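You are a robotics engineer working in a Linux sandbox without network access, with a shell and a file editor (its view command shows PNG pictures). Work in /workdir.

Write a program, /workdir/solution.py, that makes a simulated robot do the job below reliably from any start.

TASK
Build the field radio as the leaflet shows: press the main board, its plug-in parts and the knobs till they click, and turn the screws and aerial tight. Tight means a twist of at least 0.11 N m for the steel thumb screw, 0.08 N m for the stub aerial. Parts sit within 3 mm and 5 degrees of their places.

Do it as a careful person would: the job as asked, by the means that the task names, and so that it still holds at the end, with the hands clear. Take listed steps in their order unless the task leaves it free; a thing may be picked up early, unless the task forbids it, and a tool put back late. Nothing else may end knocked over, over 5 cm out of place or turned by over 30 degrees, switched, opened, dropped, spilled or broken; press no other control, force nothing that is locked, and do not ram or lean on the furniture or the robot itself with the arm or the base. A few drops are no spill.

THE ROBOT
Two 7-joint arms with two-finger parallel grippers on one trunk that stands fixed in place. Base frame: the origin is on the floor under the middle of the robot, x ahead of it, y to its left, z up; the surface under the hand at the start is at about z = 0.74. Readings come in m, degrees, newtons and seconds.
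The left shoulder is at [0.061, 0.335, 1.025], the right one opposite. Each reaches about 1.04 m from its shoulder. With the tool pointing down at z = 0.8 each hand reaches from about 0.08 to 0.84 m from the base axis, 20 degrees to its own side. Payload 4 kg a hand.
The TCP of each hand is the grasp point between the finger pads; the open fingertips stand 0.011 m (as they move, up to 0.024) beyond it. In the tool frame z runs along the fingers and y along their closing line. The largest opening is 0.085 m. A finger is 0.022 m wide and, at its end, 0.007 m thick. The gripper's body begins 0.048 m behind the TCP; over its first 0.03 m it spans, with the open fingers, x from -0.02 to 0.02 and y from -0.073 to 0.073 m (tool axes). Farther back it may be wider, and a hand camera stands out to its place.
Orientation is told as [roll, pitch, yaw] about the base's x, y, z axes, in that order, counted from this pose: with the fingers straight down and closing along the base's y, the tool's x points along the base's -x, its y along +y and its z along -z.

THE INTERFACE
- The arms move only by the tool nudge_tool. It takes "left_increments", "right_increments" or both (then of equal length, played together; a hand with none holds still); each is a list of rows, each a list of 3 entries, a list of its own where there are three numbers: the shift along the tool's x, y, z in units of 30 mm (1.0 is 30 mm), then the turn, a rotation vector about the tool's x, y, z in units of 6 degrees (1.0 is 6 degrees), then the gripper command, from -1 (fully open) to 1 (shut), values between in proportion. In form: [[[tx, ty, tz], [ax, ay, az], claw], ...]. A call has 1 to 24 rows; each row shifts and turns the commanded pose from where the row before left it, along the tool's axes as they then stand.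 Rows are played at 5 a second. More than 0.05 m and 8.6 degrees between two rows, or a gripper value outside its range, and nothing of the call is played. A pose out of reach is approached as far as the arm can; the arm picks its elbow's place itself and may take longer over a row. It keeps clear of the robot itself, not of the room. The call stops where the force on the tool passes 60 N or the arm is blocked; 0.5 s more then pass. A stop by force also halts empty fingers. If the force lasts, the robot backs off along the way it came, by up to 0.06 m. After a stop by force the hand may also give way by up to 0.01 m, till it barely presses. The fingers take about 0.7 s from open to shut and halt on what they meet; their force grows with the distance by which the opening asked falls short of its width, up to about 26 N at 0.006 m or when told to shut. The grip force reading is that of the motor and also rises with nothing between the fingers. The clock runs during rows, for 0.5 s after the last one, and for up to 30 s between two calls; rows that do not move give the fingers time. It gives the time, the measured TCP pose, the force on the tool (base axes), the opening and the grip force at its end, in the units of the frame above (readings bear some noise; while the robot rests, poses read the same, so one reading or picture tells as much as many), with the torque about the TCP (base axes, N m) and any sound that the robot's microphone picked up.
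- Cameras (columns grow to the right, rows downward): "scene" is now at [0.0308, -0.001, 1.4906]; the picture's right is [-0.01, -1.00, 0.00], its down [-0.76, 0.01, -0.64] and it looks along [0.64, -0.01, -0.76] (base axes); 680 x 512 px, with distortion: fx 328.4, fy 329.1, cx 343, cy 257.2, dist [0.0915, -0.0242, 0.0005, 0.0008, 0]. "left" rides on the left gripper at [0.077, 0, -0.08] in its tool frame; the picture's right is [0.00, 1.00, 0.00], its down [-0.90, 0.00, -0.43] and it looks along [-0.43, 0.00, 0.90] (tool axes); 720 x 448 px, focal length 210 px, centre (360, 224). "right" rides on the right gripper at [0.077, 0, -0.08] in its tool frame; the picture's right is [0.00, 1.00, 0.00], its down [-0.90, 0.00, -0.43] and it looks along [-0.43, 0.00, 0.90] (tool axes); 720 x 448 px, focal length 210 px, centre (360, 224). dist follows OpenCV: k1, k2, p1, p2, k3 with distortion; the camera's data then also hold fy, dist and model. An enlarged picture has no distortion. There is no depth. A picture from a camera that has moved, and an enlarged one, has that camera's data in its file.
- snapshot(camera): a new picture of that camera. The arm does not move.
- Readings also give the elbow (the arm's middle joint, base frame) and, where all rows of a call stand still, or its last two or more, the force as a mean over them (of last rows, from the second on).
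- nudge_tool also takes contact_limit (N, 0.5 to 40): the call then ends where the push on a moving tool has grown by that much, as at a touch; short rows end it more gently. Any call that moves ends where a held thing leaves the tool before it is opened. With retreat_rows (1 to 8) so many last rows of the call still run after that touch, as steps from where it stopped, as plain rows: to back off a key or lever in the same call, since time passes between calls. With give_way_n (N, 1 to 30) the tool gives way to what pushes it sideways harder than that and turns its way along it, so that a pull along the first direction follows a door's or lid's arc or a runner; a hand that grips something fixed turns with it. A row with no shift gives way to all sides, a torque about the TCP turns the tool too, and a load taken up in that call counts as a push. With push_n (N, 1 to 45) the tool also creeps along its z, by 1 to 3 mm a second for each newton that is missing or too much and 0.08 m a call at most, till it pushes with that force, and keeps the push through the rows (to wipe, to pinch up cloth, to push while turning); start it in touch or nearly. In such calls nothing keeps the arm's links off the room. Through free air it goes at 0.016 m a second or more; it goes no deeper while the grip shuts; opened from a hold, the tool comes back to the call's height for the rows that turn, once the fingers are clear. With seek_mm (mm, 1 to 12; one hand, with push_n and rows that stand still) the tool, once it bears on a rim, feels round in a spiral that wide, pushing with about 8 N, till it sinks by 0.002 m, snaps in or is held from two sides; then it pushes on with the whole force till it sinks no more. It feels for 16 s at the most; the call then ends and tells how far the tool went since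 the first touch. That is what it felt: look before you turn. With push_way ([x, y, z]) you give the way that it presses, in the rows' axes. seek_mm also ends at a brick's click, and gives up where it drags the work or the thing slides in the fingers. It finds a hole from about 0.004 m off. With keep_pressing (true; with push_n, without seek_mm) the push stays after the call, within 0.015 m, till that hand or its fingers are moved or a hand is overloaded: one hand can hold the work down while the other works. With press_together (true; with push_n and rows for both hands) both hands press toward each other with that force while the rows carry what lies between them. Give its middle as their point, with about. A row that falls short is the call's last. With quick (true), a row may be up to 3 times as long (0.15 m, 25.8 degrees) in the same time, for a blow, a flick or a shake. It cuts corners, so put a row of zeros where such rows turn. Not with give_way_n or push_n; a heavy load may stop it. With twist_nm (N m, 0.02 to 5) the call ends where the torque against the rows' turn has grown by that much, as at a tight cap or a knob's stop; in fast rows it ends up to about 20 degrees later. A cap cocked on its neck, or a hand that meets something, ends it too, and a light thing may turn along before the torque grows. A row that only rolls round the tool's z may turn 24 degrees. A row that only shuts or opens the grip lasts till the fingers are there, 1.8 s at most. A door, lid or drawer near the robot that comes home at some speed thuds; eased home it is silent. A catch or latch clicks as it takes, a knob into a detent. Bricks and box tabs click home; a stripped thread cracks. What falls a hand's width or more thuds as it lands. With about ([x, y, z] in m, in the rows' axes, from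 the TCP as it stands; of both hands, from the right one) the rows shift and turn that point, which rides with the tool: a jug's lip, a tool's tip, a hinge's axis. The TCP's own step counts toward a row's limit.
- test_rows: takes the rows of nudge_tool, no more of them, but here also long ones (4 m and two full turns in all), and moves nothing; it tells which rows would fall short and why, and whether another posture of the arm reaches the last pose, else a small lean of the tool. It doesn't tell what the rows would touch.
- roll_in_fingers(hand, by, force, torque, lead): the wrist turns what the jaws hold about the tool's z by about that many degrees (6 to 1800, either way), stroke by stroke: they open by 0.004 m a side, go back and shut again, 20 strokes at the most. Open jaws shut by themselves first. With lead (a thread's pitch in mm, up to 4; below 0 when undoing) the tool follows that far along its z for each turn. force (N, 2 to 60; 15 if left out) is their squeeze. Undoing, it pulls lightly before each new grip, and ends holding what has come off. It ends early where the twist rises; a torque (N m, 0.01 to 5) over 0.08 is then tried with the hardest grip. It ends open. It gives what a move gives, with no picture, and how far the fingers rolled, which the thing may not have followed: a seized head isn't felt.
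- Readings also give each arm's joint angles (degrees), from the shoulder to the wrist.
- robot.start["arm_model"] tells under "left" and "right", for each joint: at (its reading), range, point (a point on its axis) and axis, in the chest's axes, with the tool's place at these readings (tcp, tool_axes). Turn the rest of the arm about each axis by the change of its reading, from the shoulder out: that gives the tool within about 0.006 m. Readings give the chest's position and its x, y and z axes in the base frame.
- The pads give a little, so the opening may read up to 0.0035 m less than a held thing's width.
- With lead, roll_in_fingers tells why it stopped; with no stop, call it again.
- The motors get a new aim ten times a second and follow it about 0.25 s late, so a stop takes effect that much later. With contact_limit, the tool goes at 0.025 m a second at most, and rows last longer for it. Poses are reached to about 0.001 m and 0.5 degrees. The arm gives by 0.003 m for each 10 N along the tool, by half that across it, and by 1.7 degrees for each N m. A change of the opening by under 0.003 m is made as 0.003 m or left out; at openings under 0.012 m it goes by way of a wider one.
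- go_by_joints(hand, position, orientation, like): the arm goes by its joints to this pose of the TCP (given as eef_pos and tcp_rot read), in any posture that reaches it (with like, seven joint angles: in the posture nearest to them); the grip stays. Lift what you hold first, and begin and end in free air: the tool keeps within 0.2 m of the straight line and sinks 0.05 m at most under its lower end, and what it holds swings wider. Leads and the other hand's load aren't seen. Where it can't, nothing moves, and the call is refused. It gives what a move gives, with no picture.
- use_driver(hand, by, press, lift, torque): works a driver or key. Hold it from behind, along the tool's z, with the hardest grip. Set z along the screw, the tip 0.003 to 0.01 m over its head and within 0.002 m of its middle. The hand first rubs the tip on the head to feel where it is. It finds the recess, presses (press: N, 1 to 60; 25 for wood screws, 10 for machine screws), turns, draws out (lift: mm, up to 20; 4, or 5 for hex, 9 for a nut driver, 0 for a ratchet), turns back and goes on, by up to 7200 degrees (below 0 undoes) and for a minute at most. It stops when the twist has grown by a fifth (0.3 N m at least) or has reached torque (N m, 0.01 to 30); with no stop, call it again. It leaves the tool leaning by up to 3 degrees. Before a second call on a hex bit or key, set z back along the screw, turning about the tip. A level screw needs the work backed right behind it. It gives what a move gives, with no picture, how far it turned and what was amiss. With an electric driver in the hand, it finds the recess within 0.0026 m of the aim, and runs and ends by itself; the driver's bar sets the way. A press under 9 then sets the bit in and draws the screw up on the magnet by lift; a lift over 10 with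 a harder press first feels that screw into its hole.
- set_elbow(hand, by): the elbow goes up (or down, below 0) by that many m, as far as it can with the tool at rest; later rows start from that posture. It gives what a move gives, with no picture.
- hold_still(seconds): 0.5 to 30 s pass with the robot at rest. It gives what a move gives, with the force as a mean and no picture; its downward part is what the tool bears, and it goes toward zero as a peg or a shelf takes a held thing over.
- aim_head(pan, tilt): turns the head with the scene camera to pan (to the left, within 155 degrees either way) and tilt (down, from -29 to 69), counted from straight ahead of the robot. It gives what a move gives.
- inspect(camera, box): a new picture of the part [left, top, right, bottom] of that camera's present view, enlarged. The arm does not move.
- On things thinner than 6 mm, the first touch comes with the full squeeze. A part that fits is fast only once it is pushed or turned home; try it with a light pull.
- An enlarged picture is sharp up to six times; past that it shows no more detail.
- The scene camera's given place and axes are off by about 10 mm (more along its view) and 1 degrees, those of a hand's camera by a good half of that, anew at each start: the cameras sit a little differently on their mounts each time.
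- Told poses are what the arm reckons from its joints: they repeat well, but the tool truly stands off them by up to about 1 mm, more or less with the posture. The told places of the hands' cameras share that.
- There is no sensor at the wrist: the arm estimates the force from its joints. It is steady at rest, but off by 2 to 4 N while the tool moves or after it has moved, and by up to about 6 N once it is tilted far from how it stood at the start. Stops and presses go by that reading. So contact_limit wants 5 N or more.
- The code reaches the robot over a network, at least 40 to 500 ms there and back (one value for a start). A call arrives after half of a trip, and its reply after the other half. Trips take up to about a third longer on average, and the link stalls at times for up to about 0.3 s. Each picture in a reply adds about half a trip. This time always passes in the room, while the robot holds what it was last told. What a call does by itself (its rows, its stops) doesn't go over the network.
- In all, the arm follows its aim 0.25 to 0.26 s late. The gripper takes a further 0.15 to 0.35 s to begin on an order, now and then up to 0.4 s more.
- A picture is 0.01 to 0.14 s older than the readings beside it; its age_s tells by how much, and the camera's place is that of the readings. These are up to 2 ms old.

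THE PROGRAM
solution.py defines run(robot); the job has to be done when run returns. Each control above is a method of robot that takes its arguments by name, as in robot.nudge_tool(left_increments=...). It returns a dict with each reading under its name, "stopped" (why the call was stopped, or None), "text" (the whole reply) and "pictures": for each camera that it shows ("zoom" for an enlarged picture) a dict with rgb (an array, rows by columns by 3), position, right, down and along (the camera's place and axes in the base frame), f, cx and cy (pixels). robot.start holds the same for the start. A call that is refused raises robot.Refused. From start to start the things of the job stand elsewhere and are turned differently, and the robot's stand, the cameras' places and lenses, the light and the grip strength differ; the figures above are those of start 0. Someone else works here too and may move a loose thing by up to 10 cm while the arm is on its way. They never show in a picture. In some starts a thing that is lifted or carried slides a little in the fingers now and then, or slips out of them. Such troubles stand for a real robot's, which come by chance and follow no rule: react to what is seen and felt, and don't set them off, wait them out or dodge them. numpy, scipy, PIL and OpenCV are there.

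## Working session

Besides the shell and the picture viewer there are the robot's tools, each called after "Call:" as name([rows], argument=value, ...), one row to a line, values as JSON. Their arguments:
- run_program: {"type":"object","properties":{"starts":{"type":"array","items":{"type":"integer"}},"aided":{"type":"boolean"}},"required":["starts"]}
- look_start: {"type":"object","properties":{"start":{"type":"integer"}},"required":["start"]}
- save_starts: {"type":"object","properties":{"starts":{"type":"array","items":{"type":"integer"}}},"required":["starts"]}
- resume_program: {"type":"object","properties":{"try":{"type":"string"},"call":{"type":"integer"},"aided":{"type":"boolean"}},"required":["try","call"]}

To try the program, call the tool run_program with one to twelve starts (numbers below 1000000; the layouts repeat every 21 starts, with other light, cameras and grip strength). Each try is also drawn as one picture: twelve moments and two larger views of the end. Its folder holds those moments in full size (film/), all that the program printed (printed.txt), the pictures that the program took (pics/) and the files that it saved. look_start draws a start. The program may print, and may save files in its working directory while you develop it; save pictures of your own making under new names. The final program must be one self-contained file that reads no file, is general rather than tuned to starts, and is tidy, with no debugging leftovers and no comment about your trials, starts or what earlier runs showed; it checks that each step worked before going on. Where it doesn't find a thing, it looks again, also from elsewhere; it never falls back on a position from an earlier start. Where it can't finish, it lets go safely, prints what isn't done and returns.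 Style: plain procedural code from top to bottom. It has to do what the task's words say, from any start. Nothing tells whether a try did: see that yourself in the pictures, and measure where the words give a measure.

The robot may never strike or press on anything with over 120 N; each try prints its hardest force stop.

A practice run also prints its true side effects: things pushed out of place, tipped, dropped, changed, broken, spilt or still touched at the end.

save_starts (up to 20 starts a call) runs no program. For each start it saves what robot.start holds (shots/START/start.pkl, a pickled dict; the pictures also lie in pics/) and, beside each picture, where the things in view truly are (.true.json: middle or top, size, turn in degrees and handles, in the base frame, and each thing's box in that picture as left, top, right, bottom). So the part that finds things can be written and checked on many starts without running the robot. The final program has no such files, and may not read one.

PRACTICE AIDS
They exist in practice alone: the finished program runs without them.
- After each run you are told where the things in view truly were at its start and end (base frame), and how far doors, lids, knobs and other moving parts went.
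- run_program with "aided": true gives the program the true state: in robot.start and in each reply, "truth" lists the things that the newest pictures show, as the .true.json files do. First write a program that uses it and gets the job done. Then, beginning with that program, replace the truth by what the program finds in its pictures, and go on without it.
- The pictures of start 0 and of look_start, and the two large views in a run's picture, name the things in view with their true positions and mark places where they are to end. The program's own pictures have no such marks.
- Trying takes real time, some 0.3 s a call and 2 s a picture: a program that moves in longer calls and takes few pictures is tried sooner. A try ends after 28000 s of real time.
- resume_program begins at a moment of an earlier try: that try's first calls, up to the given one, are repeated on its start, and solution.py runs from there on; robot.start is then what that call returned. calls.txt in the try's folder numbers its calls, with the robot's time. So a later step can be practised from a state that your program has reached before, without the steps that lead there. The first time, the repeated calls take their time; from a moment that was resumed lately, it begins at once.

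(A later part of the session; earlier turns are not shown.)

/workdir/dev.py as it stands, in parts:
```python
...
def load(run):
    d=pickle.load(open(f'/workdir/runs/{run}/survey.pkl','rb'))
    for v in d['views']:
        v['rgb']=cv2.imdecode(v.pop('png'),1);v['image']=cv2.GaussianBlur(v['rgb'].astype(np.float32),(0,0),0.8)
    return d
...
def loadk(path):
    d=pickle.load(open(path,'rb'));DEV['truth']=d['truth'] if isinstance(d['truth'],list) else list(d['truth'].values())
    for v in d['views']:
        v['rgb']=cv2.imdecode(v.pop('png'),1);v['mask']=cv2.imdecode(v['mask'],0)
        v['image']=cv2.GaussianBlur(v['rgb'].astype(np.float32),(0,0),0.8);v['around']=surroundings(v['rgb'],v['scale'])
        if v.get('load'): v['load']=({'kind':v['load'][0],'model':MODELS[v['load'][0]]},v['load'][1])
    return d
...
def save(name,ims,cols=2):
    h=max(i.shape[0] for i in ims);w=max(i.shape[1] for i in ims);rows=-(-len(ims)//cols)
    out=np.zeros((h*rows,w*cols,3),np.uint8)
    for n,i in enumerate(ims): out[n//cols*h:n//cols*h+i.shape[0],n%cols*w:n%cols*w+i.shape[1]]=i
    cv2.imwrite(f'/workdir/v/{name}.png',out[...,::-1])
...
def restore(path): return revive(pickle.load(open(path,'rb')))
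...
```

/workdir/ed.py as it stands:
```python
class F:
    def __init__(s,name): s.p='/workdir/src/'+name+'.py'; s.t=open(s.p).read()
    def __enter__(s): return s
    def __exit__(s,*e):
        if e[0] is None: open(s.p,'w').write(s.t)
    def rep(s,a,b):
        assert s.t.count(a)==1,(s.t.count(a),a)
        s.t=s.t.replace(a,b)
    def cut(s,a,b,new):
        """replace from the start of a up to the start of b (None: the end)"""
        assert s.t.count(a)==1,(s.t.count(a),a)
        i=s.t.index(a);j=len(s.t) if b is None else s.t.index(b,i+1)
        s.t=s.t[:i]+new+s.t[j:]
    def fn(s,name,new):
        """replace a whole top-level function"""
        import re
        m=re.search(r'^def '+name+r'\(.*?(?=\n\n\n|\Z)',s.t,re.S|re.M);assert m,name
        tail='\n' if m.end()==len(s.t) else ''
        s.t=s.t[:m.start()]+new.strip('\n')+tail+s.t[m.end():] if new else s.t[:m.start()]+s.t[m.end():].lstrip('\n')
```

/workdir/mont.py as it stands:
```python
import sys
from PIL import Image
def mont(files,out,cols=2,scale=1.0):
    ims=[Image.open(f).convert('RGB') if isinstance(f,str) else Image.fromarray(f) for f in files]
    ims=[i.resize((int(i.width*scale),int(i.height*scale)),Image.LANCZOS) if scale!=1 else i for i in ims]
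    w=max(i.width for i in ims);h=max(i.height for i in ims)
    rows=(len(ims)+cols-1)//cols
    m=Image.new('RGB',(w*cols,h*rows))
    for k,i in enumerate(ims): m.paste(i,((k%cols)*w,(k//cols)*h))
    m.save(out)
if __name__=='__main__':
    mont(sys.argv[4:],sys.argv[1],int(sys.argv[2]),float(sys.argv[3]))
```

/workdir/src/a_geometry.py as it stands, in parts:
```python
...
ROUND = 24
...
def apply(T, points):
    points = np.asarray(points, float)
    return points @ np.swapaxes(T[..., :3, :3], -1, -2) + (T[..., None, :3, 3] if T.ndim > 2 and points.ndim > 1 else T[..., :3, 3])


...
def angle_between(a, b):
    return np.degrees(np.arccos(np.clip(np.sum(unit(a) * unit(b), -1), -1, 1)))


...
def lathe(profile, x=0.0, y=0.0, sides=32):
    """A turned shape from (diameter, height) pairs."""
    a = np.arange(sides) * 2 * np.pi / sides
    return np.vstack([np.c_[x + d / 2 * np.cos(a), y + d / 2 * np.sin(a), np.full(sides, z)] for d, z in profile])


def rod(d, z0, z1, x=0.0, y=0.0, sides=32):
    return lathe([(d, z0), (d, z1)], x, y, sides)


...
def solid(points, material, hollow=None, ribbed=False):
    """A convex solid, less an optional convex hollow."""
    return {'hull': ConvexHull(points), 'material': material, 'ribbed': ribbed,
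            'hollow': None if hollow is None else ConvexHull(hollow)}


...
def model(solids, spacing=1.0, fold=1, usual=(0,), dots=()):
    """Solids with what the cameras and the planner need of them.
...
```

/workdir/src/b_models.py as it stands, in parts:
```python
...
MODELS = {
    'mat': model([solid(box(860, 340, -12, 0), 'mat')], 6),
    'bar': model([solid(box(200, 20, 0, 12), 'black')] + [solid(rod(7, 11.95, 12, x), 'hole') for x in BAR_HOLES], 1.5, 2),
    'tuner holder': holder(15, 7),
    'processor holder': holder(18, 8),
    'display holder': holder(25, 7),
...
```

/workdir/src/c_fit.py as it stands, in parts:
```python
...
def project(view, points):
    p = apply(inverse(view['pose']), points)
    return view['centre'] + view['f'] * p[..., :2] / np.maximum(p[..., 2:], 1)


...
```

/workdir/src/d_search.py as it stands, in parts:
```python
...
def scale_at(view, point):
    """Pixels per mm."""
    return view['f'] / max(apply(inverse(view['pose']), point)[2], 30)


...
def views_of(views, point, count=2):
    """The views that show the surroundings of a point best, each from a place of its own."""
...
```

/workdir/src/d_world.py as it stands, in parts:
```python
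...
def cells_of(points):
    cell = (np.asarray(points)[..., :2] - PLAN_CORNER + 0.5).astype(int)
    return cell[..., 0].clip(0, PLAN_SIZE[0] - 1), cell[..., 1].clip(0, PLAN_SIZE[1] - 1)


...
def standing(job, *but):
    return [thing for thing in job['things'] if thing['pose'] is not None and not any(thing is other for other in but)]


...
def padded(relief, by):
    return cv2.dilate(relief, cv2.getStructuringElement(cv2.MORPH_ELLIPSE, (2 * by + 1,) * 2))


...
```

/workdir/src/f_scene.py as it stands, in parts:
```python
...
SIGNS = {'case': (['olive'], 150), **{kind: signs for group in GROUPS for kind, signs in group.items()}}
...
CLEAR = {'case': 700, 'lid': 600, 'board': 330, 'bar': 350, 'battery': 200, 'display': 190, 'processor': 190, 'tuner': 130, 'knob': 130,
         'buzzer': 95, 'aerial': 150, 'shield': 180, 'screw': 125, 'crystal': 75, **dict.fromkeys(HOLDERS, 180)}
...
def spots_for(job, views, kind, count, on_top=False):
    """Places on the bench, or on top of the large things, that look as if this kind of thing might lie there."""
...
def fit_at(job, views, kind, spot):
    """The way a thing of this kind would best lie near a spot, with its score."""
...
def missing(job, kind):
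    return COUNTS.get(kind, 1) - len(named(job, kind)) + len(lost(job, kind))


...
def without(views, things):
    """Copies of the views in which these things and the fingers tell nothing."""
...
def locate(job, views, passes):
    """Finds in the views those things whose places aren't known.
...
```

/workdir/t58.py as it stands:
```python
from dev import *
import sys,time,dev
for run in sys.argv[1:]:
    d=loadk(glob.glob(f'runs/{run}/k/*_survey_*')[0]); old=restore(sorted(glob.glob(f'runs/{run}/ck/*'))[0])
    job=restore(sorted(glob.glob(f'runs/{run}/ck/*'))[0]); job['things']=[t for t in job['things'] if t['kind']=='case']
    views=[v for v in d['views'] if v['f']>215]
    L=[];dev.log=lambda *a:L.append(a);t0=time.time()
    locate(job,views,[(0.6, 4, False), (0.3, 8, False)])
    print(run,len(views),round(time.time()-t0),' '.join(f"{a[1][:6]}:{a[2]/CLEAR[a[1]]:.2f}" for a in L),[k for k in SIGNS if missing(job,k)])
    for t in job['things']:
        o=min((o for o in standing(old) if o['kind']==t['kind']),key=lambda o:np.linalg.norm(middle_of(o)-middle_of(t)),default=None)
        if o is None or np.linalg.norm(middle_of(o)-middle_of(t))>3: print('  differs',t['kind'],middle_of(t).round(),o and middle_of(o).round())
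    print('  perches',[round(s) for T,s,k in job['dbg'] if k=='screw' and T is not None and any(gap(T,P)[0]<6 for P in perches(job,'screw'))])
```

```bash
cd /workdir && export OMP_NUM_THREADS=1 OPENBLAS_NUM_THREADS=1 && cat > t84.py <<'E'
import sys
from dev import *
from PIL import Image
p=np.array(eval(sys.argv[3]),float); rows=[]
for n in sys.argv[2].split(','):
    d=loadk(glob.glob(f'runs/{sys.argv[1]}/k/{n}_s*')[0]); ims=[]
    for v in views_of([v for v in d['views'] if v['f']>215],p,4):
        c=project(v,p).astype(int); r=int(40*scale_at(v,p))
        im=cv2.getRectSubPix(v['rgb'],(2*r,2*r),(float(c[0]),float(c[1])))
        ims.append(cv2.resize(im,(240,240),interpolation=cv2.INTER_CUBIC))
    rows.append(np.vstack((ims+[np.zeros((240,240,3),np.uint8)]*3)[:3]))
Image.fromarray(np.hstack(rows)).save('v/a.png')
E
python t84.py 025_start53 0070,0754,0810,0862,0914 "(484,-231,749)"; cat src/d_search.py
```

```text
# ---------------------------------------------------------------- colours

# Log red and log blue over green, counted from the mat's; the least share of that tint that glare leaves;
# its spread; and the range of log brightness against the surroundings.
NEUTRAL = np.array([0.12, -0.06], np.float32)
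COLOURS = {'mat': (0, 0, 1, 0.025, -0.9, 0.4), 'wood': (0.28, -0.37, 0.6, 0.045, -0.8, 0.5),
           'black': (0.12, -0.06, 1, 0.08, -3, -0.6), 'hole': (0.05, -0.1, 1, 0.15, -3, -0.5),
           'metal': (0.12, -0.06, 1, 0.05, -0.6, 1.5), 'steel': (0.12, -0.06, 1, 0.06, -1.3, 1.5), 'grey': (0.12, -0.06, 1, 0.06, -1, 0.5),
           'olive': (0.05, -0.33, 0.6, 0.04, -1.2, 0.3), 'screen': (0.03, -0.3, 0.3, 0.04, -0.3, 0.6),
           'green': (-0.8, -0.68, 0.21, 0.07, -0.8, 0.6), 'blue': (-0.35, 0.6, 0.3, 0.11, -1.5, 0.3),
           'purple': (0.67, 0.87, 0.23, 0.1, -1.6, 0.3), 'red': (1.3, -0.2, 0.2, 0.1, -1.4, 0.4),
           'orange': (0.76, -0.8, 0.5, 0.12, -1.2, 0.6), 'brass': (0.43, -0.85, 0.5, 0.1, -0.8, 0.7)}
MATERIALS = list(COLOURS)


def tints(rgb):
    level = np.log(rgb + np.float32(12))
    return level[..., ::2] - level[..., 1:2]


def mat_tint(rgb, view):
    """The tint that a camera gives the pale blue mat: the commonest cool one on the bench ahead."""
    uv = project(view, grid(np.arange(500, 900, 8), span(500, 8), [TABLE])).round().astype(int)
    colours = rgb[tuple(uv[np.all((uv >= 0) & (uv < rgb.shape[1::-1]), 1)].T[::-1])]
    found, cool = tints(colours[colours.min(1) > 60]), grid(span(0.16, 0.02) - 0.12, span(0.16, 0.02))
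    near = np.linalg.norm(found - cool[:, None], axis=2) < 0.035
    return np.median(found[near[near.sum(1).argmax()]], axis=0)


def surroundings(rgb, scale):
    """The brightness round each pixel."""
    small = cv2.resize(rgb.mean(2).astype(np.uint8), None, fx=0.3 / scale, fy=0.3 / scale, interpolation=cv2.INTER_AREA)
    return cv2.resize(cv2.medianBlur(cv2.copyMakeBorder(small, *[13] * 4, cv2.BORDER_REFLECT), 27)[13:-13, 13:-13], rgb.shape[1::-1])


def unbent(tint):
    """Tints counted from white, on scales along which glare moves a colour in a straight line."""
    red, blue = np.moveaxis(tint - NEUTRAL, -1, 0)
    return np.stack([np.where(red < 0, np.expm1(red), red), blue], -1)


def colour_maps(rgb, around, cast, materials):
    """For each material, how much each pixel speaks for it rather than for the bare bench."""
    tint, brightness = unbent(tints(rgb) - cast), np.log((rgb.mean(2) + 12) / (around + 12))

    def likeness(name):
        red, blue, least, spread, darkest, brightest = COLOURS[name]
        pure = unbent(np.float32((red, blue)))
        share = np.clip(tint @ pure / (pure @ pure + 1e-9), least, 1.4)
        off = np.square(tint - share[..., None] * pure).sum(2) / spread ** 2
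        return np.exp(-0.5 * (off + np.square((brightness - brightness.clip(darkest, brightest)) / 0.2)))

    bench = {name: 3 * likeness(name) for name in ('mat', 'wood')}
    maps = []
    for name in materials:
        other = sum(likely for ground, likely in bench.items() if ground != name)
        mirrored = 0.8 if name in ('metal', 'steel') else 0.2
        maps.append(np.log((likeness(name) + mirrored * other) / (other + 0.2) + 1e-6).clip(-1.5, 1.5))
    return maps


# ---------------------------------------------------------------- searching pictures for models

def sphere(count):
    z = 1 - (2 * np.arange(count) + 1) / count
    a = np.arange(count) * np.pi * (3 - np.sqrt(5))
    return np.c_[np.sqrt(1 - z ** 2) * np.cos(a), np.sqrt(1 - z ** 2) * np.sin(a), z]


SIGHTS = sphere(300)
BINS = 8


def grid(*axes):
    return np.stack(np.meshgrid(*axes, indexing='ij'), -1).reshape(-1, len(axes)).astype(float)


def span(half, step):
    return step * np.arange(-round(half / step), round(half / step) + 1)


def spread_over(weights, count):
    return np.searchsorted(np.cumsum(weights), (np.arange(count) + 0.5) / count * np.sum(weights))


def aspect(m, sight):
    """What a model shows from one side: points, the way a line runs at each, the map that speaks for it, and its weight."""
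    if sight not in m['aspects']:
        eye = m['middle'] + 270 * SIGHTS[sight]
        point, tangent = m['edges'][visible_edges(m, eye), :2].transpose(1, 0, 2)
        across = np.cross(tangent, SIGHTS[sight])
        inside = [hidden_by(m, p + 3 * (p - eye), eye) for p in (point + unit(across), point - unit(across))]
        outward = unit(across) * (1.0 * inside[1] - inside[0])[:, None]
        lengths = m['spacing'] * np.linalg.norm(across, axis=1)
        outline = lengths * (inside[0] != inside[1])
        lengths = outline + (lengths - outline) * min(1, 0.8 * outline.sum() / (np.sum(lengths - outline) + 1))
        areas = visible_faces(m, eye) * (2 * m['spacing']) ** 2
        ribs = areas * m['ribbed']
        count = int(np.clip(1.6 * m['size'].max(), 44, 300))
        i, j, k, n = spread_over(lengths, count), spread_over(ribs, 12), spread_over(outline, count // 2), spread_over(areas, count)
        colour = np.unique(m['materials'], return_inverse=True)[1]
        parts = [(point[i], tangent[i], 0, lengths.sum() / len(i)),
                 (m['faces'][j, 0], Z, BINS, 3 * ribs.sum() / np.sqrt(areas.sum()) / len(j)),
                 (point[k] + 3 * outward[k], 0, 2 * BINS, 0.4 * outline.sum() / len(k)),
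                 (m['dots'], 0, 2 * BINS + 1, 6.0 * ~hidden_by(m, m['dots'], eye) * (SIGHTS[sight, 2] > 0.3)),
                 (m['faces'][n, 0], 0, 2 * BINS + 2 + colour[n], 3 * np.sqrt(areas.sum()) / count)]
        columns = [(p, np.zeros_like(p) + way, np.zeros(len(p), int) + layer, np.zeros(len(p), np.float32) + np.float32(weight))
                   for p, way, layer, weight in parts]
        m['aspects'][sight] = [np.concatenate(column) for column in zip(*columns)]
    return m['aspects'][sight]


def blank(view, solids, T, margin=0.0):
    """Marks the pixels that these solids cover as telling nothing."""
    for s in solids:
        outline = cv2.convexHull(project(view, apply(T, s['hull'].points)).clip(-9999, 9999).round().astype(np.int32))
        cv2.fillConvexPoly(view['mask'], outline, 1)
        cv2.polylines(view['mask'], [outline], True, 1, int(2 * margin) + 1)


def scale_at(view, point):
    """Pixels per mm."""
    return view['f'] / max(apply(inverse(view['pose']), point)[2], 30)


def edge_maps(image, width):
    """For each of some directions, how clear an edge runs within width pixels; then the same for a grain of many lines."""
    gx, gy = (cv2.Sobel(cv2.GaussianBlur(image, (0, 0), 0.6), -1, *d, scale=1 / 8) for d in ((1, 0), (0, 1)))
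    xx, xy, yy = (np.einsum('ijk,ijk->ij', a, b) for a, b in ((gx, gx), (gx, gy), (gy, gy)))
    a = np.arange(BINS, dtype=np.float32)[:, None, None] * np.float32(np.pi / BINS)
    across = np.sqrt((yy * np.cos(a) ** 2 - xy * np.sin(2 * a) + xx * np.sin(a) ** 2).clip(0))
    contrast = np.square((across - np.roll(across, BINS // 2, 0)).clip(0) / (image.mean(2) + 30))
    disc = cv2.getStructuringElement(cv2.MORPH_ELLIPSE, (width, width))
    maps = [cv2.dilate(c / (c + 0.05 ** 2), disc) for c in contrast]
    grain = [cv2.blur(c / (c + 0.02 ** 2), (7, 7)) for c in contrast]
    return [e - 0.2 - 0.5 * cv2.blur(e, (3 * width + 8,) * 2) for e in maps] + [(3 * g - 0.5).clip(max=1) for g in grain]


def dot_map(image, scale, width):
    """How clear a small round spot lies within width pixels."""
    level = np.log(cv2.GaussianBlur(image.mean(2), (0, 0), 0.55 * scale) + 30)
    xx, xy, yy = (cv2.Sobel(level, -1, *d, scale=scale ** 2 / 4) for d in ((2, 0), (1, 1), (0, 2)))
    weaker = np.square((np.abs(xx + yy) / 2 - np.hypot((xx - yy) / 2, xy)).clip(0))
    return cv2.dilate(weaker / (weaker + 0.05 ** 2), np.ones((width, width))) - 0.3


def corner_map(image):
    """Where edges of several directions meet, as they do on things but not in the wood's grain."""
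    level = np.log(cv2.GaussianBlur(image, (0, 0), 0.6) + 30)
    gx, gy = (cv2.Sobel(level, -1, *d, scale=1 / 8) for d in ((1, 0), (0, 1)))
    xx, xy, yy = (cv2.GaussianBlur(np.sum(a * b, 2), (0, 0), 4) for a, b in ((gx, gx), (gx, gy), (gy, gy)))
    weaker = np.sqrt(((xx + yy) / 2 - np.hypot((xx - yy) / 2, xy)).clip(0))
    return (weaker / 0.025 - 0.5).clip(-0.5, 1.5)


def window(view, corner, size, zoom):
    """Part of a picture, made smaller: its colours, the brightness round them, and which pixels tell something."""
    layers = np.dstack([view['rgb'], view['around']])
    (left, top), (w, h) = corner, np.round(size / zoom).astype(int)
    place = np.float32([[1, 0, -left], [0, 1, -top]])
    part = cv2.resize(cv2.warpAffine(layers, place, (w, h), flags=cv2.INTER_NEAREST, borderMode=cv2.BORDER_REPLICATE),
                      tuple(size), interpolation=cv2.INTER_AREA).astype(np.float32)
    mask = cv2.warpAffine(view['mask'], place, (w, h), flags=cv2.INTER_NEAREST, borderValue=1)
    return np.ascontiguousarray(part[..., :3]), part[..., 3], cv2.resize(mask, tuple(size)) == 0


def oddness(m, poses):
    """From 0 where a model lies in a way that is usual for it, to 1 far from any such way."""
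    tilt = angle_between(poses[:, :3, 2], Z)
    return (np.abs(tilt[:, None] - m['usual']).min(1) / 45).clip(max=1)


def scores(views, m, poses, offsets=np.zeros((1, 3)), slack=0.5):
    """How well each of the poses, moved by each of the offsets, accounts for the pictures, within some slack (mm)."""
    total = np.zeros((len(poses), len(offsets)), np.float32)
    middle = apply(poses, m['middle']).mean(0)
    for view in views:
        zoom = min(1.0, max(2.0 if m['ribbed'].any() else 1.0, 1 / slack) / scale_at(view, middle))
        sights, which = np.unique((unit(apply(inverse(poses), view['pose'][:3, 3]) - m['middle']) @ SIGHTS.T).argmax(1), return_inverse=True)
        points, ways, layers, weights = (np.array(a)[which] for a in zip(*(aspect(m, sight) for sight in sights)))
        uv = project(view, apply(poses, points))
        along = project(view, apply(poses, points + ways)) - uv
        layers = layers + np.round(np.arctan2(along[..., 1], along[..., 0]) / np.pi * BINS).astype(int) % BINS
        moves = np.round((project(view, middle + offsets) - project(view, middle)) * zoom).astype(int)
        margin = (np.abs(moves).max() + 8) / zoom
        uv = uv.clip(-margin, np.add(view['mask'].shape[::-1], margin))
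        corner = np.floor(uv.min((0, 1)) - margin)
        w, h = size = np.ceil((uv.max((0, 1)) + margin - corner) * zoom).astype(int)
        rgb, around, telling = window(view, corner, size, zoom)
        scale = zoom * scale_at(view, middle)
        width = 2 * round(slack * scale) + 1
        colours = colour_maps(rgb, around, view['cast'], np.unique(m['materials']))
        halo = -np.max(colours, 0).clip(0)
        maps = (np.array(edge_maps(rgb, width) + [halo, dot_map(rgb, scale, width)] + colours, np.float32) * telling).ravel()
        u, v = np.moveaxis(((uv - corner + 0.5) * zoom).astype(int), -1, 0)
        cells = (layers * h + v) * w + u
        steps, which = np.unique(moves @ (1, w), return_inverse=True)
        total += np.stack([np.einsum('ij,ij->i', maps.take(cells + step), weights) for step in steps], 1)[:, which]
    return total / len(views) * (1 - 0.15 * oddness(m, poses))[:, None]


def apart(m, A, poses):
    """How far a model's corners lie apart at two poses, on average, after allowing for its symmetry."""
    points = m['corners'][::1 + len(m['corners']) // 12]
    twins = apply(A @ spin(np.arange(m['fold']) * 360 / m['fold']), points)
    return np.linalg.norm(apply(poses, points)[..., None, :, :] - twins, axis=-1).mean(-1).min(-1)


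def best_of(views, m, poses, offsets, slack, count, distinct):
    """The best few poses of a search, no two of them alike."""
    table = scores(views, m, poses, offsets, slack)
    i, j = np.unravel_index(np.argsort(-table, axis=None)[:60 * count], table.shape)
    found, kept = pose(offsets[j]) @ poses[i], []
    while len(found) and len(kept) < count:
        kept.append(found[0])
        found = found[apart(m, found[0], found) > distinct]
    return np.array(kept)


def polish(views, m, poses, spread):
    """Fits the model from each of the poses; gives the best fit and its score."""
    fits = np.array([refine(views, m, T, spread, (1.6, 1, 0.6)) for T in poses])
    merit = np.mean([scores([view], m, fits, grid(span(1, 0.5), span(1, 0.5), [0])).max(1) for view in views], 0)
    return fits[merit.argmax()], merit.max()


def laid_down(m, ups, step):
    """The model with each of these directions pointing up, turned in steps, its middle over the origin and its lowest point on z = 0."""
    poses = (spin(np.arange(0, 360, step))[:, None] @ swing(ups, Z) @ pose(-m['middle'])).reshape(-1, 4, 4)
    return pose(-np.outer(apply(poses, m['corners'])[..., 2].min(1), Z)) @ poses


def attitudes(m, upright=False):
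    """Every way the model may lie, evenly spaced."""
    ups = grid(*[range(-2, 3)] * 3)
    ups = unit(ups[(np.abs(ups).max(1) == 2) & (np.degrees(np.arctan2(ups[:, 1], ups[:, 0])) % 360 < 360 / m['fold'])])
    if m['fold'] == ROUND:
        ups = apply(turn(np.outer(np.arange(0, 181, 15), Y)), Z)
    return laid_down(m, Z[None] if upright else ups, 15 if m['size'][0] < 100 else 3)


def views_of(views, point, count=2):
    """The views that show the surroundings of a point best, each from a place of its own."""
    def worth(view):
        return shown(view, project(view, point + grid(span(16, 8), span(16, 8), [0]))).sum() * scale_at(view, point) ** 0.1

    chosen = []
    for view in sorted(views, key=worth, reverse=True):
        if worth(view) > 8 and all(gap(view['pose'], other['pose'])[0] > 5 for other in chosen):
            chosen.append(view)
    return chosen[:count]


def plan_view(views, material, height, lowest=-1.5, cell=2.0):
    """From above: how much each place at this height looks like a material; 0 where it wasn't seen."""
    corner, size = PLAN_CORNER, (PLAN_SIZE[0] // 2, PLAN_SIZE[1] // 2)
    total, seen = np.zeros((2, *size), np.float32)
    ground = np.array([(0, 0), (0, 100), (100, 0), (100, 100)], np.float32)
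    for view in views:
        if 'colours' not in view:
            zoom = min(1.0, 0.8 / view['scale'])
            rgb, around, _ = window(view, (0, 0), np.round(np.multiply(view['mask'].shape[::-1], zoom)).astype(int), zoom)
            view['colours'] = dict(zip(MATERIALS, np.float16(colour_maps(rgb, around, view['cast'], MATERIALS))))
            view['colours']['corners'] = corner_map(rgb)
        likely = cv2.resize(np.float32(view['colours'][material]).clip(lowest), view['mask'].shape[::-1])
        near = view['pose'][:3, 3] + view['pose'][:3, 2] * 100
        spots = ground + np.float32((near[:2] - corner) / cell - 50)
        uv = project(view, np.c_[corner + cell * spots, np.full(4, height)])
        to_plan = cv2.getPerspectiveTransform(np.float32(uv), spots[:, ::-1].copy())
        telling = np.float32(view['mask'] == 0)
        total += cv2.warpPerspective(likely * telling, to_plan, size[::-1])
        seen += cv2.warpPerspective(telling, to_plan, size[::-1])
    return total / np.maximum(seen, 1)


def peaks(plan, width, count, least=0.1):
    """The cells where a plan, evened out over some width, is highest."""
    even = cv2.GaussianBlur(plan.clip(0), (0, 0), width / 3)
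    top = np.argwhere((even == cv2.dilate(even, np.ones((int(width) | 1,) * 2, np.uint8))) & (even > least))
    return top[np.argsort(-even[tuple(top.T)])[:count]]


def home_in(views, m, T, reach):
    """The pose of a large upright thing that stands within reach (mm) of T, and its score."""
    for step in (reach / 7, max(1.0, reach / 20), 1.0):
        ray = unit(T[:3, 3] - views[0]['pose'][:3, 3])
        poses = (pose(np.outer(span(min(8 * step, 20), min(2 * step, 5)), ray))[:, None] @ T @ spin(span(1.8 * step, 0.6 * step))).reshape(-1, 4, 4)
        found = best_of(views, m, poses, grid(span(7 * step, step), span(7 * step, step), [0]), step, 4, 2)
        T = found[0]
    return polish(views, m, found, (3, 3, 5, 2, 2, 2))


def find_tipped(views, m, spot):
    """The pose of a large flat thing that has come to lie askew near a spot, and its score."""
    tips = turn(np.r_[grid(span(12, 12), span(12, 12), [0]), 24 * np.array([X, -X])])
    poses = (pose(spot + np.outer(span(12, 12), Z))[:, None, None] @ spin(np.arange(0, 360, 6))[:, None] @ tips @ pose(-m['middle']))
    found = best_of(views[:2], m, poses.reshape(-1, 4, 4), grid(span(48, 6), span(48, 6), [0]), 5, 3, 20)
    for step in (3, 1.5):
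        tips = about(turn(grid(span(3 * step, 1.5 * step), span(3 * step, 1.5 * step), span(step, step))), m['middle'])
        poses = pose(np.outer(span(2 * step, 2 * step), Z))[:, None, None] @ found[:, None] @ tips
        found = best_of(views, m, poses.reshape(-1, 4, 4), grid(span(3 * step, step), span(3 * step, step), [0]), step, 3, 2 * step)
    rolled = (found[:, None] @ about(turn(np.outer(span(10, 5), X)), m['middle'])).reshape(-1, 4, 4)
    return polish(views, m, [best_fit(views, m, rolled, (5, 5, 8, 8, 8, 3), (3, 2, 1.2, 0.8, 0.5))], (1, 1, 1, 1, 1, 1))
```

View /workdir/v/a.png

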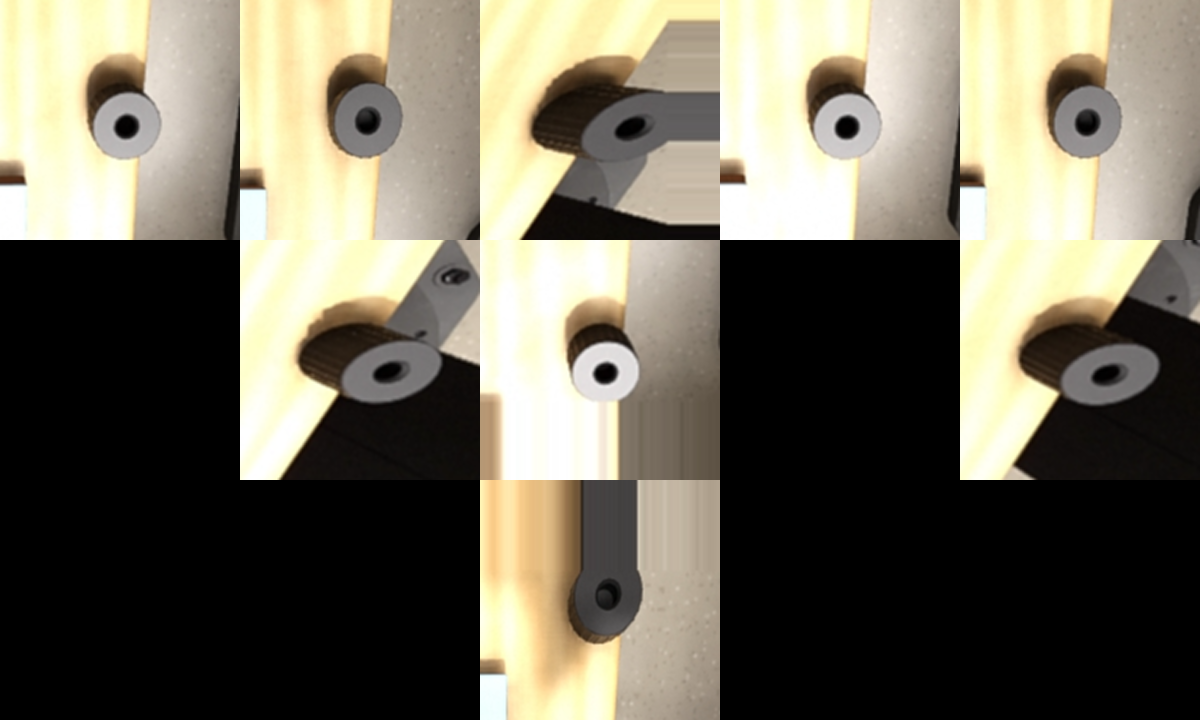

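```bash
cd /workdir && export OMP_NUM_THREADS=1 OPENBLAS_NUM_THREADS=1 && cat t71.py; sed -n '/^def solid/,/^def carried/p;/^def model/,/^def crossing/p' src/a_geometry.py; cat > t85.py <<'E'
from dev import *
import dev
run='025_start53'; p=np.array([484,-231,760.])
knob0=MODELS['knob']
def variant(mat): return model([solid(lathe([(22.3, 0), (22.3, 15), (19, 17)]), 'black', rod(8, 0, 12), True), solid(rod(15.2, 17, 17.1), 'metal'), solid(rod(22.3,-0.1,0),mat,rod(8,-0.1,0))], fold=ROUND, usual=(0, 90, 180))
for n in ('0070','0754','0810','0862','0914'):
    d=loadk(glob.glob(f'runs/{run}/k/{n}_s*')[0]); job=restore(sorted(glob.glob(f'runs/{run}/ck/*'))[0])
    views=[v for v in d['views'] if v['f']>215]; seen=views_of(views,p,2)
    job['things']=[t for t in job['things'] if t['kind']!='knob' or n=='0070']
    sp=spots_for(job,without(views,standing(job)),'knob',12); near=[(i,s.round()) for i,s in enumerate(sp) if np.linalg.norm(s[:2]-p[:2])<25]
    out=[]
    for m in (knob0,variant('steel')):
        MODELS['knob']=m
        T,s=fit_at(job,seen,'knob',near[0][1] if near else p)
        out.append((round(s),apply(T,m['middle']).round().tolist(),round(float(angle_between(T[:3,2],Z)))))
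    print(n,len(seen),near,out,job['bench'][cells_of(p)],job['ground'][cells_of(p)])
E
python t85.py
```

```text
from dev import *
import time,sys
run,n=sys.argv[1],sys.argv[2]
for f in sorted(glob.glob(f'runs/{run}/k/*'))[5:]:
    if os.path.basename(f)[:4] not in n.split(','): continue
    d=loadk(f);t=time.time()
    if 'search' in f:
        job=revive(d['state'])
        passes=[(0.6, 4, False), (0.45, 8, False), (0.55, 10, True)]
        locate(job,d['views'],passes)
        print(f,[(k,round(s),versus(k,T)) for T,s,k in job['dbg'] if T is not None],time.time()-t)
    else:
        k=int(os.path.basename(f)[:4]);job=restore(max(c for c in glob.glob(f'runs/{run}/ck/*') if int(os.path.basename(c)[:4])<k))
        th=min([x for x in named(job,d['kind']) if x['pose'] is not None],key=lambda x:gap(x['pose'],d['before'])[0]);put(th,d['before'])
        T,merit=fit_lying(job,d['views'],th);print(f,merit,versus(d['kind'],T),time.time()-t)
        put(th,T);update_relief(job);plan_for(job,th,free_seats(job,d['kind']))
def solid(points, material, hollow=None, ribbed=False):
    """A convex solid, less an optional convex hollow."""
    return {'hull': ConvexHull(points), 'material': material, 'ribbed': ribbed,
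            'hollow': None if hollow is None else ConvexHull(hollow)}


def carried(s, T):
def model(solids, spacing=1.0, fold=1, usual=(0,), dots=()):
    """Solids with what the cameras and the planner need of them.

    fold is how often the shape repeats about z; usual lists the tilts at which it likes to lie; dots are small marks on its top.
    """
    edges, faces, materials, ribbed, edge_owner, shapes = [], [], [], [], [], []
    for k, s in enumerate(solids):
        outer = planes_of(s['hull'])
        inner = None if s['hollow'] is None else planes_of(s['hollow'])
        shapes.append((outer, inner, s['hull'].points.mean(0), np.ptp(s['hull'].points, axis=0)))
        e, f = edge_samples(s['hull'], spacing), face_samples(s['hull'], 2 * spacing)
        if inner is not None:
            e = np.vstack([e, edge_samples(s['hollow'], spacing) * np.array([1, 1, -1, -1])[:, None]])
            walls = face_samples(s['hollow'], 2 * spacing) * np.array([1, -1])[:, None]
            walls = walls[depth_in(outer, walls[:, 0]) > 0.05]
            f = np.vstack([f[depth_in(inner, f[:, 0]) < -0.05], walls])
        for other in solids[k + 1:]:
            if other['hollow'] is None:
                f = f[depth_in(planes_of(other['hull']), f[:, 0] + 0.03 * f[:, 1]) < 0]
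        edges.append(e)
        faces.append(f)
        edge_owner += [k] * len(e)
        materials += [s['material']] * len(f)
        ribbed.extend(s['ribbed'] & (np.abs(f[:, 1, 2]) < 0.1) & (depth_in(outer, f[:, 0]) < 0.1))
    corners = np.vstack([s['hull'].points for s in solids])
    edges = np.vstack(edges)
    return {'solids': solids, 'shapes': shapes, 'spacing': spacing, 'edges': edges, 'edge_owner': np.array(edge_owner),
            'smooth': np.sum(edges[:, 2] * edges[:, 3], 1) > 0.75, 'faces': np.vstack(faces),
            'materials': np.array(materials), 'ribbed': np.array(ribbed), 'usual': np.array(usual),
            'dots': np.reshape(dots, (-1, 3)), 'corners': corners[ConvexHull(corners).vertices],
            'middle': (corners.min(0) + corners.max(0)) / 2, 'size': np.ptp(corners, axis=0), 'fold': fold, 'aspects': {}}


def depth_in(planes, points):
    return -(points @ planes[:, :3].T + planes[:, 3]).max(1)


def inside(m, points, grow):
    """Which points lie in a model's solids."""
    return np.any([(depth_in(outer, points) > -grow) & (inner is None or depth_in(inner, points) < grow)
                   for outer, inner, _, _ in m['shapes']], 0)


def crossing(planes, points, eye, grow):
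0070 1 [(2, array([ 494., -244.,  760.]))] [(16, [484.0, -232.0, 758.0], 12), (121, [484.0, -233.0, 754.0], 173)] False 740.2578
0754 2 [(1, array([ 490., -250.,  760.]))] [(10, [485.0, -238.0, 754.0], 87), (32, [483.0, -238.0, 749.0], 13)] False 740.2578
0810 2 [(1, array([ 494., -234.,  760.]))] [(77, [483.0, -231.0, 749.0], 178), (161, [483.0, -231.0, 750.0], 178)] False 740.2578
0862 1 [(1, array([ 496., -240.,  760.]))] [(13, [488.0, -239.0, 756.0], 96), (109, [486.0, -234.0, 757.0], 170)] False 740.2578
0914 2 [(2, array([ 496., -236.,  760.]))] [(43, [484.0, -231.0, 750.0], 179), (151, [483.0, -231.0, 749.0], 179)] False 740.2578
```

```bash
cd /workdir && export OMP_NUM_THREADS=1 OPENBLAS_NUM_THREADS=1 && python - <<'E'
from ed import F
with F('b_models') as f:
    f.rep("""    'knob': model([solid(lathe([(22.3, 0), (22.3, 15), (19, 17)]), 'black', rod(8, 0, 12), True), solid(rod(15.2, 17, 17.1), 'metal')], fold=ROUND, usual=(0, 90, 180)),
""","""    'knob': model([solid(lathe([(22.3, 0.1), (22.3, 15), (19, 17)]), 'black', rod(8, 0.1, 12), True),
                   solid(rod(22.3, 0, 0.1), 'steel', rod(8, 0, 0.1)), solid(rod(15.2, 17, 17.1), 'metal')], fold=ROUND, usual=(0, 90, 180)),
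""")
with F('f_scene') as f:
    f.rep("    area = job['bench'] & (padded(","    area = (padded(np.uint8(job['bench']), 10) > 0) & (padded(")
    f.rep("    if len(seen) < min(2, len(views)):","    if len(seen) < min(1 if job['vain searches'] else 2, len(views)):")
with F('h_job') as f:
    f.rep("job['vain searches'] < 5","job['vain searches'] < 8")
E
sed -i "s/for m in (knob0,variant('steel')):/for m in (knob0,):/" t85.py; python t85.py; (timeout 560 python t58.py 025_start42 025_start44 025_start46 025_start50 025_start52 025_start53 025_start54 025_start56 > o1.txt 2>&1 & timeout 560 python t58.py 023_start22 023_start26 023_start27 023_start28 023_start30 023_start34 023_start37 023_start60 > o2.txt 2>&1; wait; cat o1.txt o2.txt | grep -v "perches\|holder" | sed -E 's/lid:.*(tuner :[0-9.]+|crysta:0.[67][0-9]|buzzer:0.[67][0-9]) (knob|buzzer:[01].[0189])/\2/')
```

```text
0070 1 [(0, array([ 484., -234.,  760.]))] [(132, [483.0, -231.0, 752.0], 174)] False 740.2578
0754 2 [(0, array([ 486., -232.,  760.]))] [(167, [483.0, -231.0, 749.0], 179)] False 740.2578
0810 2 [(0, array([ 484., -232.,  760.]))] [(155, [482.0, -231.0, 749.0], 178)] False 740.2578
0862 1 [(0, array([ 486., -234.,  760.]))] [(125, [483.0, -229.0, 750.0], 169)] False 740.2578
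0914 2 [(0, array([ 486., -234.,  760.]))] [(155, [483.0, -231.0, 749.0], 179)] False 740.2578
025_start42 22 47 knob:1.42 knob:1.17 aerial:0.81 knob:0.68 screw:1.15 screw:1.15 shield:1.14 crysta:1.13 screw:1.10 buzzer:0.55 screw:0.51 []
  differs knob [ 571. -112.  759.] [ 597. -165.  761.]
  differs screw [ 499. -249.  754.] [ 536. -173.  761.]
025_start44 22 39 knob:1.48 knob:1.47 buzzer:1.08 knob:0.92 aerial:0.75 shield:1.51 screw:1.34 crysta:1.25 screw:1.25 screw:1.22 screw:1.22 []
  differs screw [615.  79. 763.] [615.  79. 760.]
025_start46 22 47 knob:1.25 knob:1.22 knob:1.19 aerial:0.67 buzzer:0.63 screw:1.16 screw:1.10 screw:1.06 crysta:1.07 shield:0.89 screw:0.80 batter:0.57 []
  differs screw [ 846. -333.  762.] [ 844. -335.  765.]
025_start50 22 52 knob:1.47 knob:1.43 knob:1.42 buzzer:1.03 screw:1.29 screw:1.29 screw:1.28 screw:1.22 crysta:1.03 aerial:0.58 shield:0.57 []
025_start52 22 53 knob:1.35 knob:1.35 knob:1.12 buzzer:0.98 aerial:0.72 crysta:1.36 screw:1.34 screw:1.29 screw:1.14 screw:1.00 buzzer:0.58 proces:0.37 shield:0.58 []
  differs knob [ 781. -223.  750.] [ 782. -223.  748.]
025_start53 22 46 lid:1.33 board:1.63 bar:1.25 tuner:1.46 displa:1.16 proces:1.03 proces:0.84 crysta:0.78 tuner :0.76 buzzer:0.72 displa:0.68 knob:1.38 knob:1.38 buzzer:1.04 aerial:0.76 knob:0.62 shield:1.59 screw:1.38 crysta:1.25 screw:1.22 screw:1.18 batter:0.58 screw:0.34 []
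  differs knob [593. -21. 763.] [542.  36. 762.]
  differs screw [876.  54. 755.] [ 723. -128.  763.]
025_start54 22 47 knob:1.49 knob:1.25 buzzer:1.09 aerial:0.81 knob:0.68 screw:1.25 screw:1.24 screw:1.18 screw:1.11 crysta:0.65 shield:0.78 []
  differs crystal [915. -95. 758.] [ 520. -348.  750.]
025_start56 22 41 knob:1.39 knob:1.29 knob:1.07 buzzer:0.97 aerial:0.63 shield:1.27 screw:1.25 screw:1.24 screw:1.22 screw:1.18 crysta:1.13 []
023_start22 22 48 knob:1.18 knob:1.18 knob:1.16 buzzer:0.91 aerial:0.66 screw:1.25 screw:1.00 crysta:0.96 screw:0.95 shield:0.94 screw:0.55 []
  differs aerial [ 681. -360.  800.] [ 681. -360.  803.]
023_start26 22 45 knob:1.28 knob:1.24 knob:1.12 buzzer:1.07 aerial:0.83 screw:1.32 screw:1.22 screw:1.14 screw:1.01 shield:0.89 crysta:0.77 []
023_start27 22 38 knob:1.47 knob:1.43 knob:1.30 buzzer:1.02 aerial:0.73 screw:1.41 screw:1.36 screw:1.20 screw:0.94 crysta:0.83 shield:0.64 []
023_start28 22 42 knob:1.29 knob:1.18 buzzer:1.16 aerial:0.90 knob:0.61 screw:1.29 shield:1.09 screw:1.03 crysta:0.96 screw:0.87 screw:0.50 []
  differs knob [ 729. -342.  760.] [ 817. -356.  763.]
  differs screw [507. -10. 748.] [526.   4. 766.]
  differs screw [ 884. -185.  753.] [ 726. -336.  764.]
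023_start30 22 40 knob:1.48 knob:1.46 knob:1.45 buzzer:0.99 aerial:0.75 screw:1.30 screw:1.23 screw:1.21 shield:1.18 screw:1.06 crysta:0.36 []
023_start34 22 38 knob:1.41 knob:1.39 knob:1.35 buzzer:1.06 aerial:0.63 shield:1.33 screw:1.22 screw:1.20 screw:1.18 screw:1.18 crysta:0.96 []
023_start37 22 45 knob:1.40 knob:1.38 buzzer:1.05 knob:1.02 aerial:0.65 crysta:1.31 shield:1.29 screw:1.23 screw:1.18 screw:1.00 screw:0.84 buzzer:0.46 []
  differs knob [503. -32. 747.] [506. -34. 753.]
023_start60 22 50 knob:1.46 knob:1.28 buzzer:1.07 knob:1.05 aerial:0.70 crysta:1.39 shield:1.28 screw:1.26 screw:1.26 screw:1.19 screw:0.93 batter:0.57 []
  differs knob [485.  38. 749.] [485.  38. 762.]
```

```bash
cd /workdir && export OMP_NUM_THREADS=1 OPENBLAS_NUM_THREADS=1 && python - <<'E'
from dev import *
from PIL import Image
cols=[]
for run,p in (('025_start54',(915,-95,758)),('023_start26',(889,-119,754)),('025_start53',(876,54,755)),('023_start28',(884,-185,753)),('025_start42',(494,-248,751)),('025_start54',(517,-345,758))):
    p=np.array(p,float); d=loadk(glob.glob(f'runs/{run}/k/*_survey*')[0]); ims=[]
    for v in views_of([v for v in d['views'] if v['f']>215],p,2):
        c=project(v,p).astype(int); r=int(45*scale_at(v,p))
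        im=cv2.getRectSubPix(v['rgb'],(2*r,2*r),(float(c[0]),float(c[1])))
        ims.append(cv2.resize(im,(240,240),interpolation=cv2.INTER_CUBIC))
    cols.append(np.vstack((ims+[np.zeros((240,240,3),np.uint8)]*2)[:2]))
Image.fromarray(np.hstack(cols)).save('v/a.png')
E
grep -h "located \(knob\|crystal [0-9]\)" runs/025_start42/log.txt runs/025_start54/log.txt runs/023_start28/log.txt
```

```text
[69 79s w262] located knob 145 [ 823. -378.  762.] 1 False
[69 79s w262] located knob 120 [ 597. -165.  761.] 1 False
[69 79s w294] located crystal 85 [561. -66. 758.] 90 False
[69 79s w301] located knob 68 [ 494. -246.  747.] 91 False
[71 88s w292] located knob 157 [815.  19. 762.] 1 False
[71 88s w292] located knob 132 [ 610. -161.  761.] 1 False
[71 88s w309] located knob 64 [ 491. -175.  750.] 98 False
[71 88s w310] located crystal 36 [ 520. -348.  750.] 84 False
[71 89s w320] located knob 122 [ 640. -183.  762.] 1 False
[71 89s w320] located knob 116 [ 817. -356.  763.] 1 False
[71 89s w334] located crystal 73 [526.  10. 758.] 94 False
[176 314s w780] located knob 78 [ 495. -182.  751.] 88 False
```

View /workdir/v/a.png

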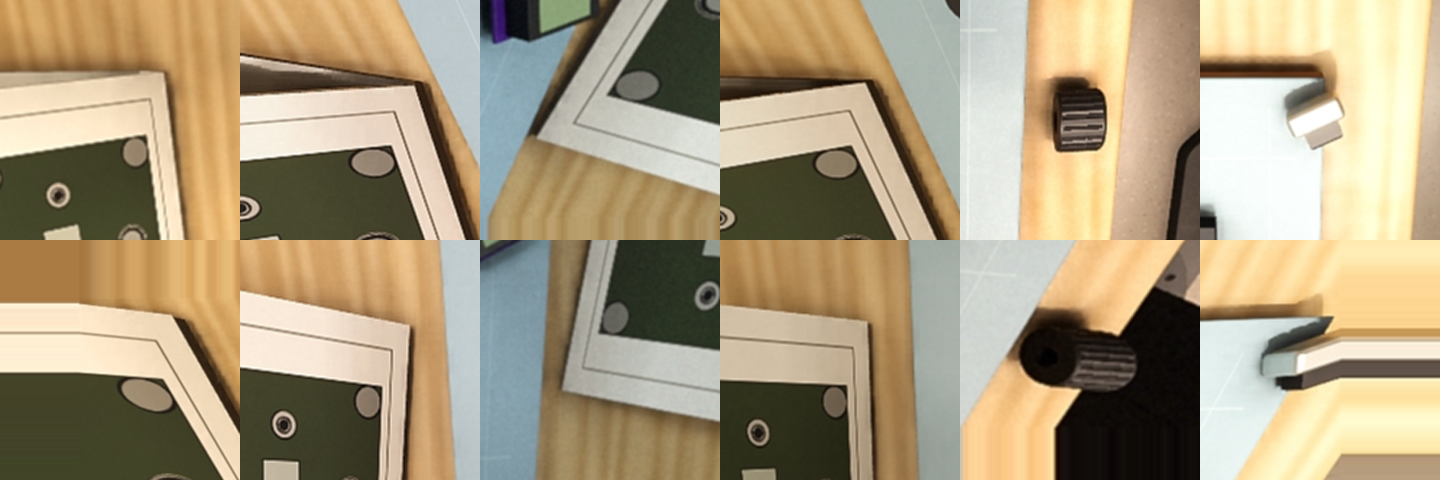

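```bash
cd /workdir && export OMP_NUM_THREADS=1 OPENBLAS_NUM_THREADS=1 && python - <<'E'
from ed import F
with F('f_scene') as f:
    f.rep("    area = (padded(np.uint8(job['bench']), 10) > 0) & (padded(","    area = (job['bench'] | np.roll(job['bench'], -10, 0)) & (padded(")
    f.rep("'tuner': 130, 'knob': 130,","'tuner': 130, 'knob': 160,")
E
cat > t86.py <<'E'
from dev import *
import sys,time,dev,re
for run in sys.argv[1:]:
    d=loadk(glob.glob(f'runs/{run}/k/*_survey_*')[0])
    job=restore(sorted(glob.glob(f'runs/{run}/ck/*'))[0]); job['things']=[t for t in job['things'] if t['kind']=='case']
    truth=[]
    for f in sorted(glob.glob(f'runs/{run}/k/*'))[:9]:
        if int(os.path.basename(f)[:4])<=int(os.path.basename(glob.glob(f'runs/{run}/k/*_survey_*')[0])[:4]): truth+=pickle.load(open(f,'rb'))['truth']
    views=[v for v in d['views'] if v['f']>215]
    L=[];dev.log=lambda *a:L.append(a);t0=time.time()
    locate(job,views,[(0.6, 4, False), (0.3, 8, False)])
    bad=[]
    for a in L:
        if 'holder' in a[1] or a[1] in ('bar','lid','aerial'): continue
        e=min([np.linalg.norm(1000*np.array(t['centre'])-a[3]) for t in truth if a[1] in t['name'] and 'centre' in t],default=-1)
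        if e>7: bad.append((a[1],round(a[2]/CLEAR[a[1]],2),a[3].tolist(),round(e)))
    print(run,'knobs',[round(a[2]) for a in L if a[1]=='knob'],'missing',[k for k in SIGNS if missing(job,k)],'bad',bad,flush=True)
E
(timeout 570 python t86.py 025_start42 025_start44 025_start46 025_start50 025_start52 025_start53 025_start54 025_start56 020_start24 020_start35 > o1.txt 2>&1 & timeout 570 python t86.py 023_start22 023_start26 023_start27 023_start28 023_start30 023_start34 023_start37 023_start60 020_start36 020_start38 020_start40 > o2.txt 2>&1; wait; cat o1.txt o2.txt)
```

```text
025_start42 knobs [184, 152, 89] missing [] bad []
025_start44 knobs [192, 191, 119] missing [] bad []
025_start46 knobs [162, 158, 155] missing [] bad []
025_start50 knobs [191, 186, 184] missing [] bad []
025_start52 knobs [175, 175, 145] missing [] bad []
025_start53 knobs [180, 179] missing ['knob'] bad []
025_start54 knobs [194, 163, 88] missing [] bad []
025_start56 knobs [181, 168, 139] missing [] bad []
020_start24 knobs [188, 184, 181] missing [] bad []
020_start35 knobs [184, 178, 145] missing [] bad []
023_start22 knobs [154, 153, 151] missing [] bad []
023_start26 knobs [167, 161, 145] missing [] bad [('crystal', 0.72, [886.0, -115.0, 760.0], 392)]
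023_start27 knobs [191, 186, 169] missing [] bad []
023_start28 knobs [168, 153, 65] missing [] bad [('knob', 0.41, [505.0, -5.0, 747.0], 176), ('screw', 0.45, [882.0, -184.0, 754.0], 217)]
023_start30 knobs [193, 190, 189] missing [] bad []
023_start34 knobs [183, 181, 175] missing [] bad []
023_start37 knobs [182, 180, 132] missing [] bad []
023_start60 knobs [190, 166, 136] missing [] bad []
020_start36 knobs [186, 181, 135] missing [] bad []
020_start38 knobs [161, 146, 146] missing [] bad []
020_start40 knobs [179, 156, 147] missing [] bad []
```

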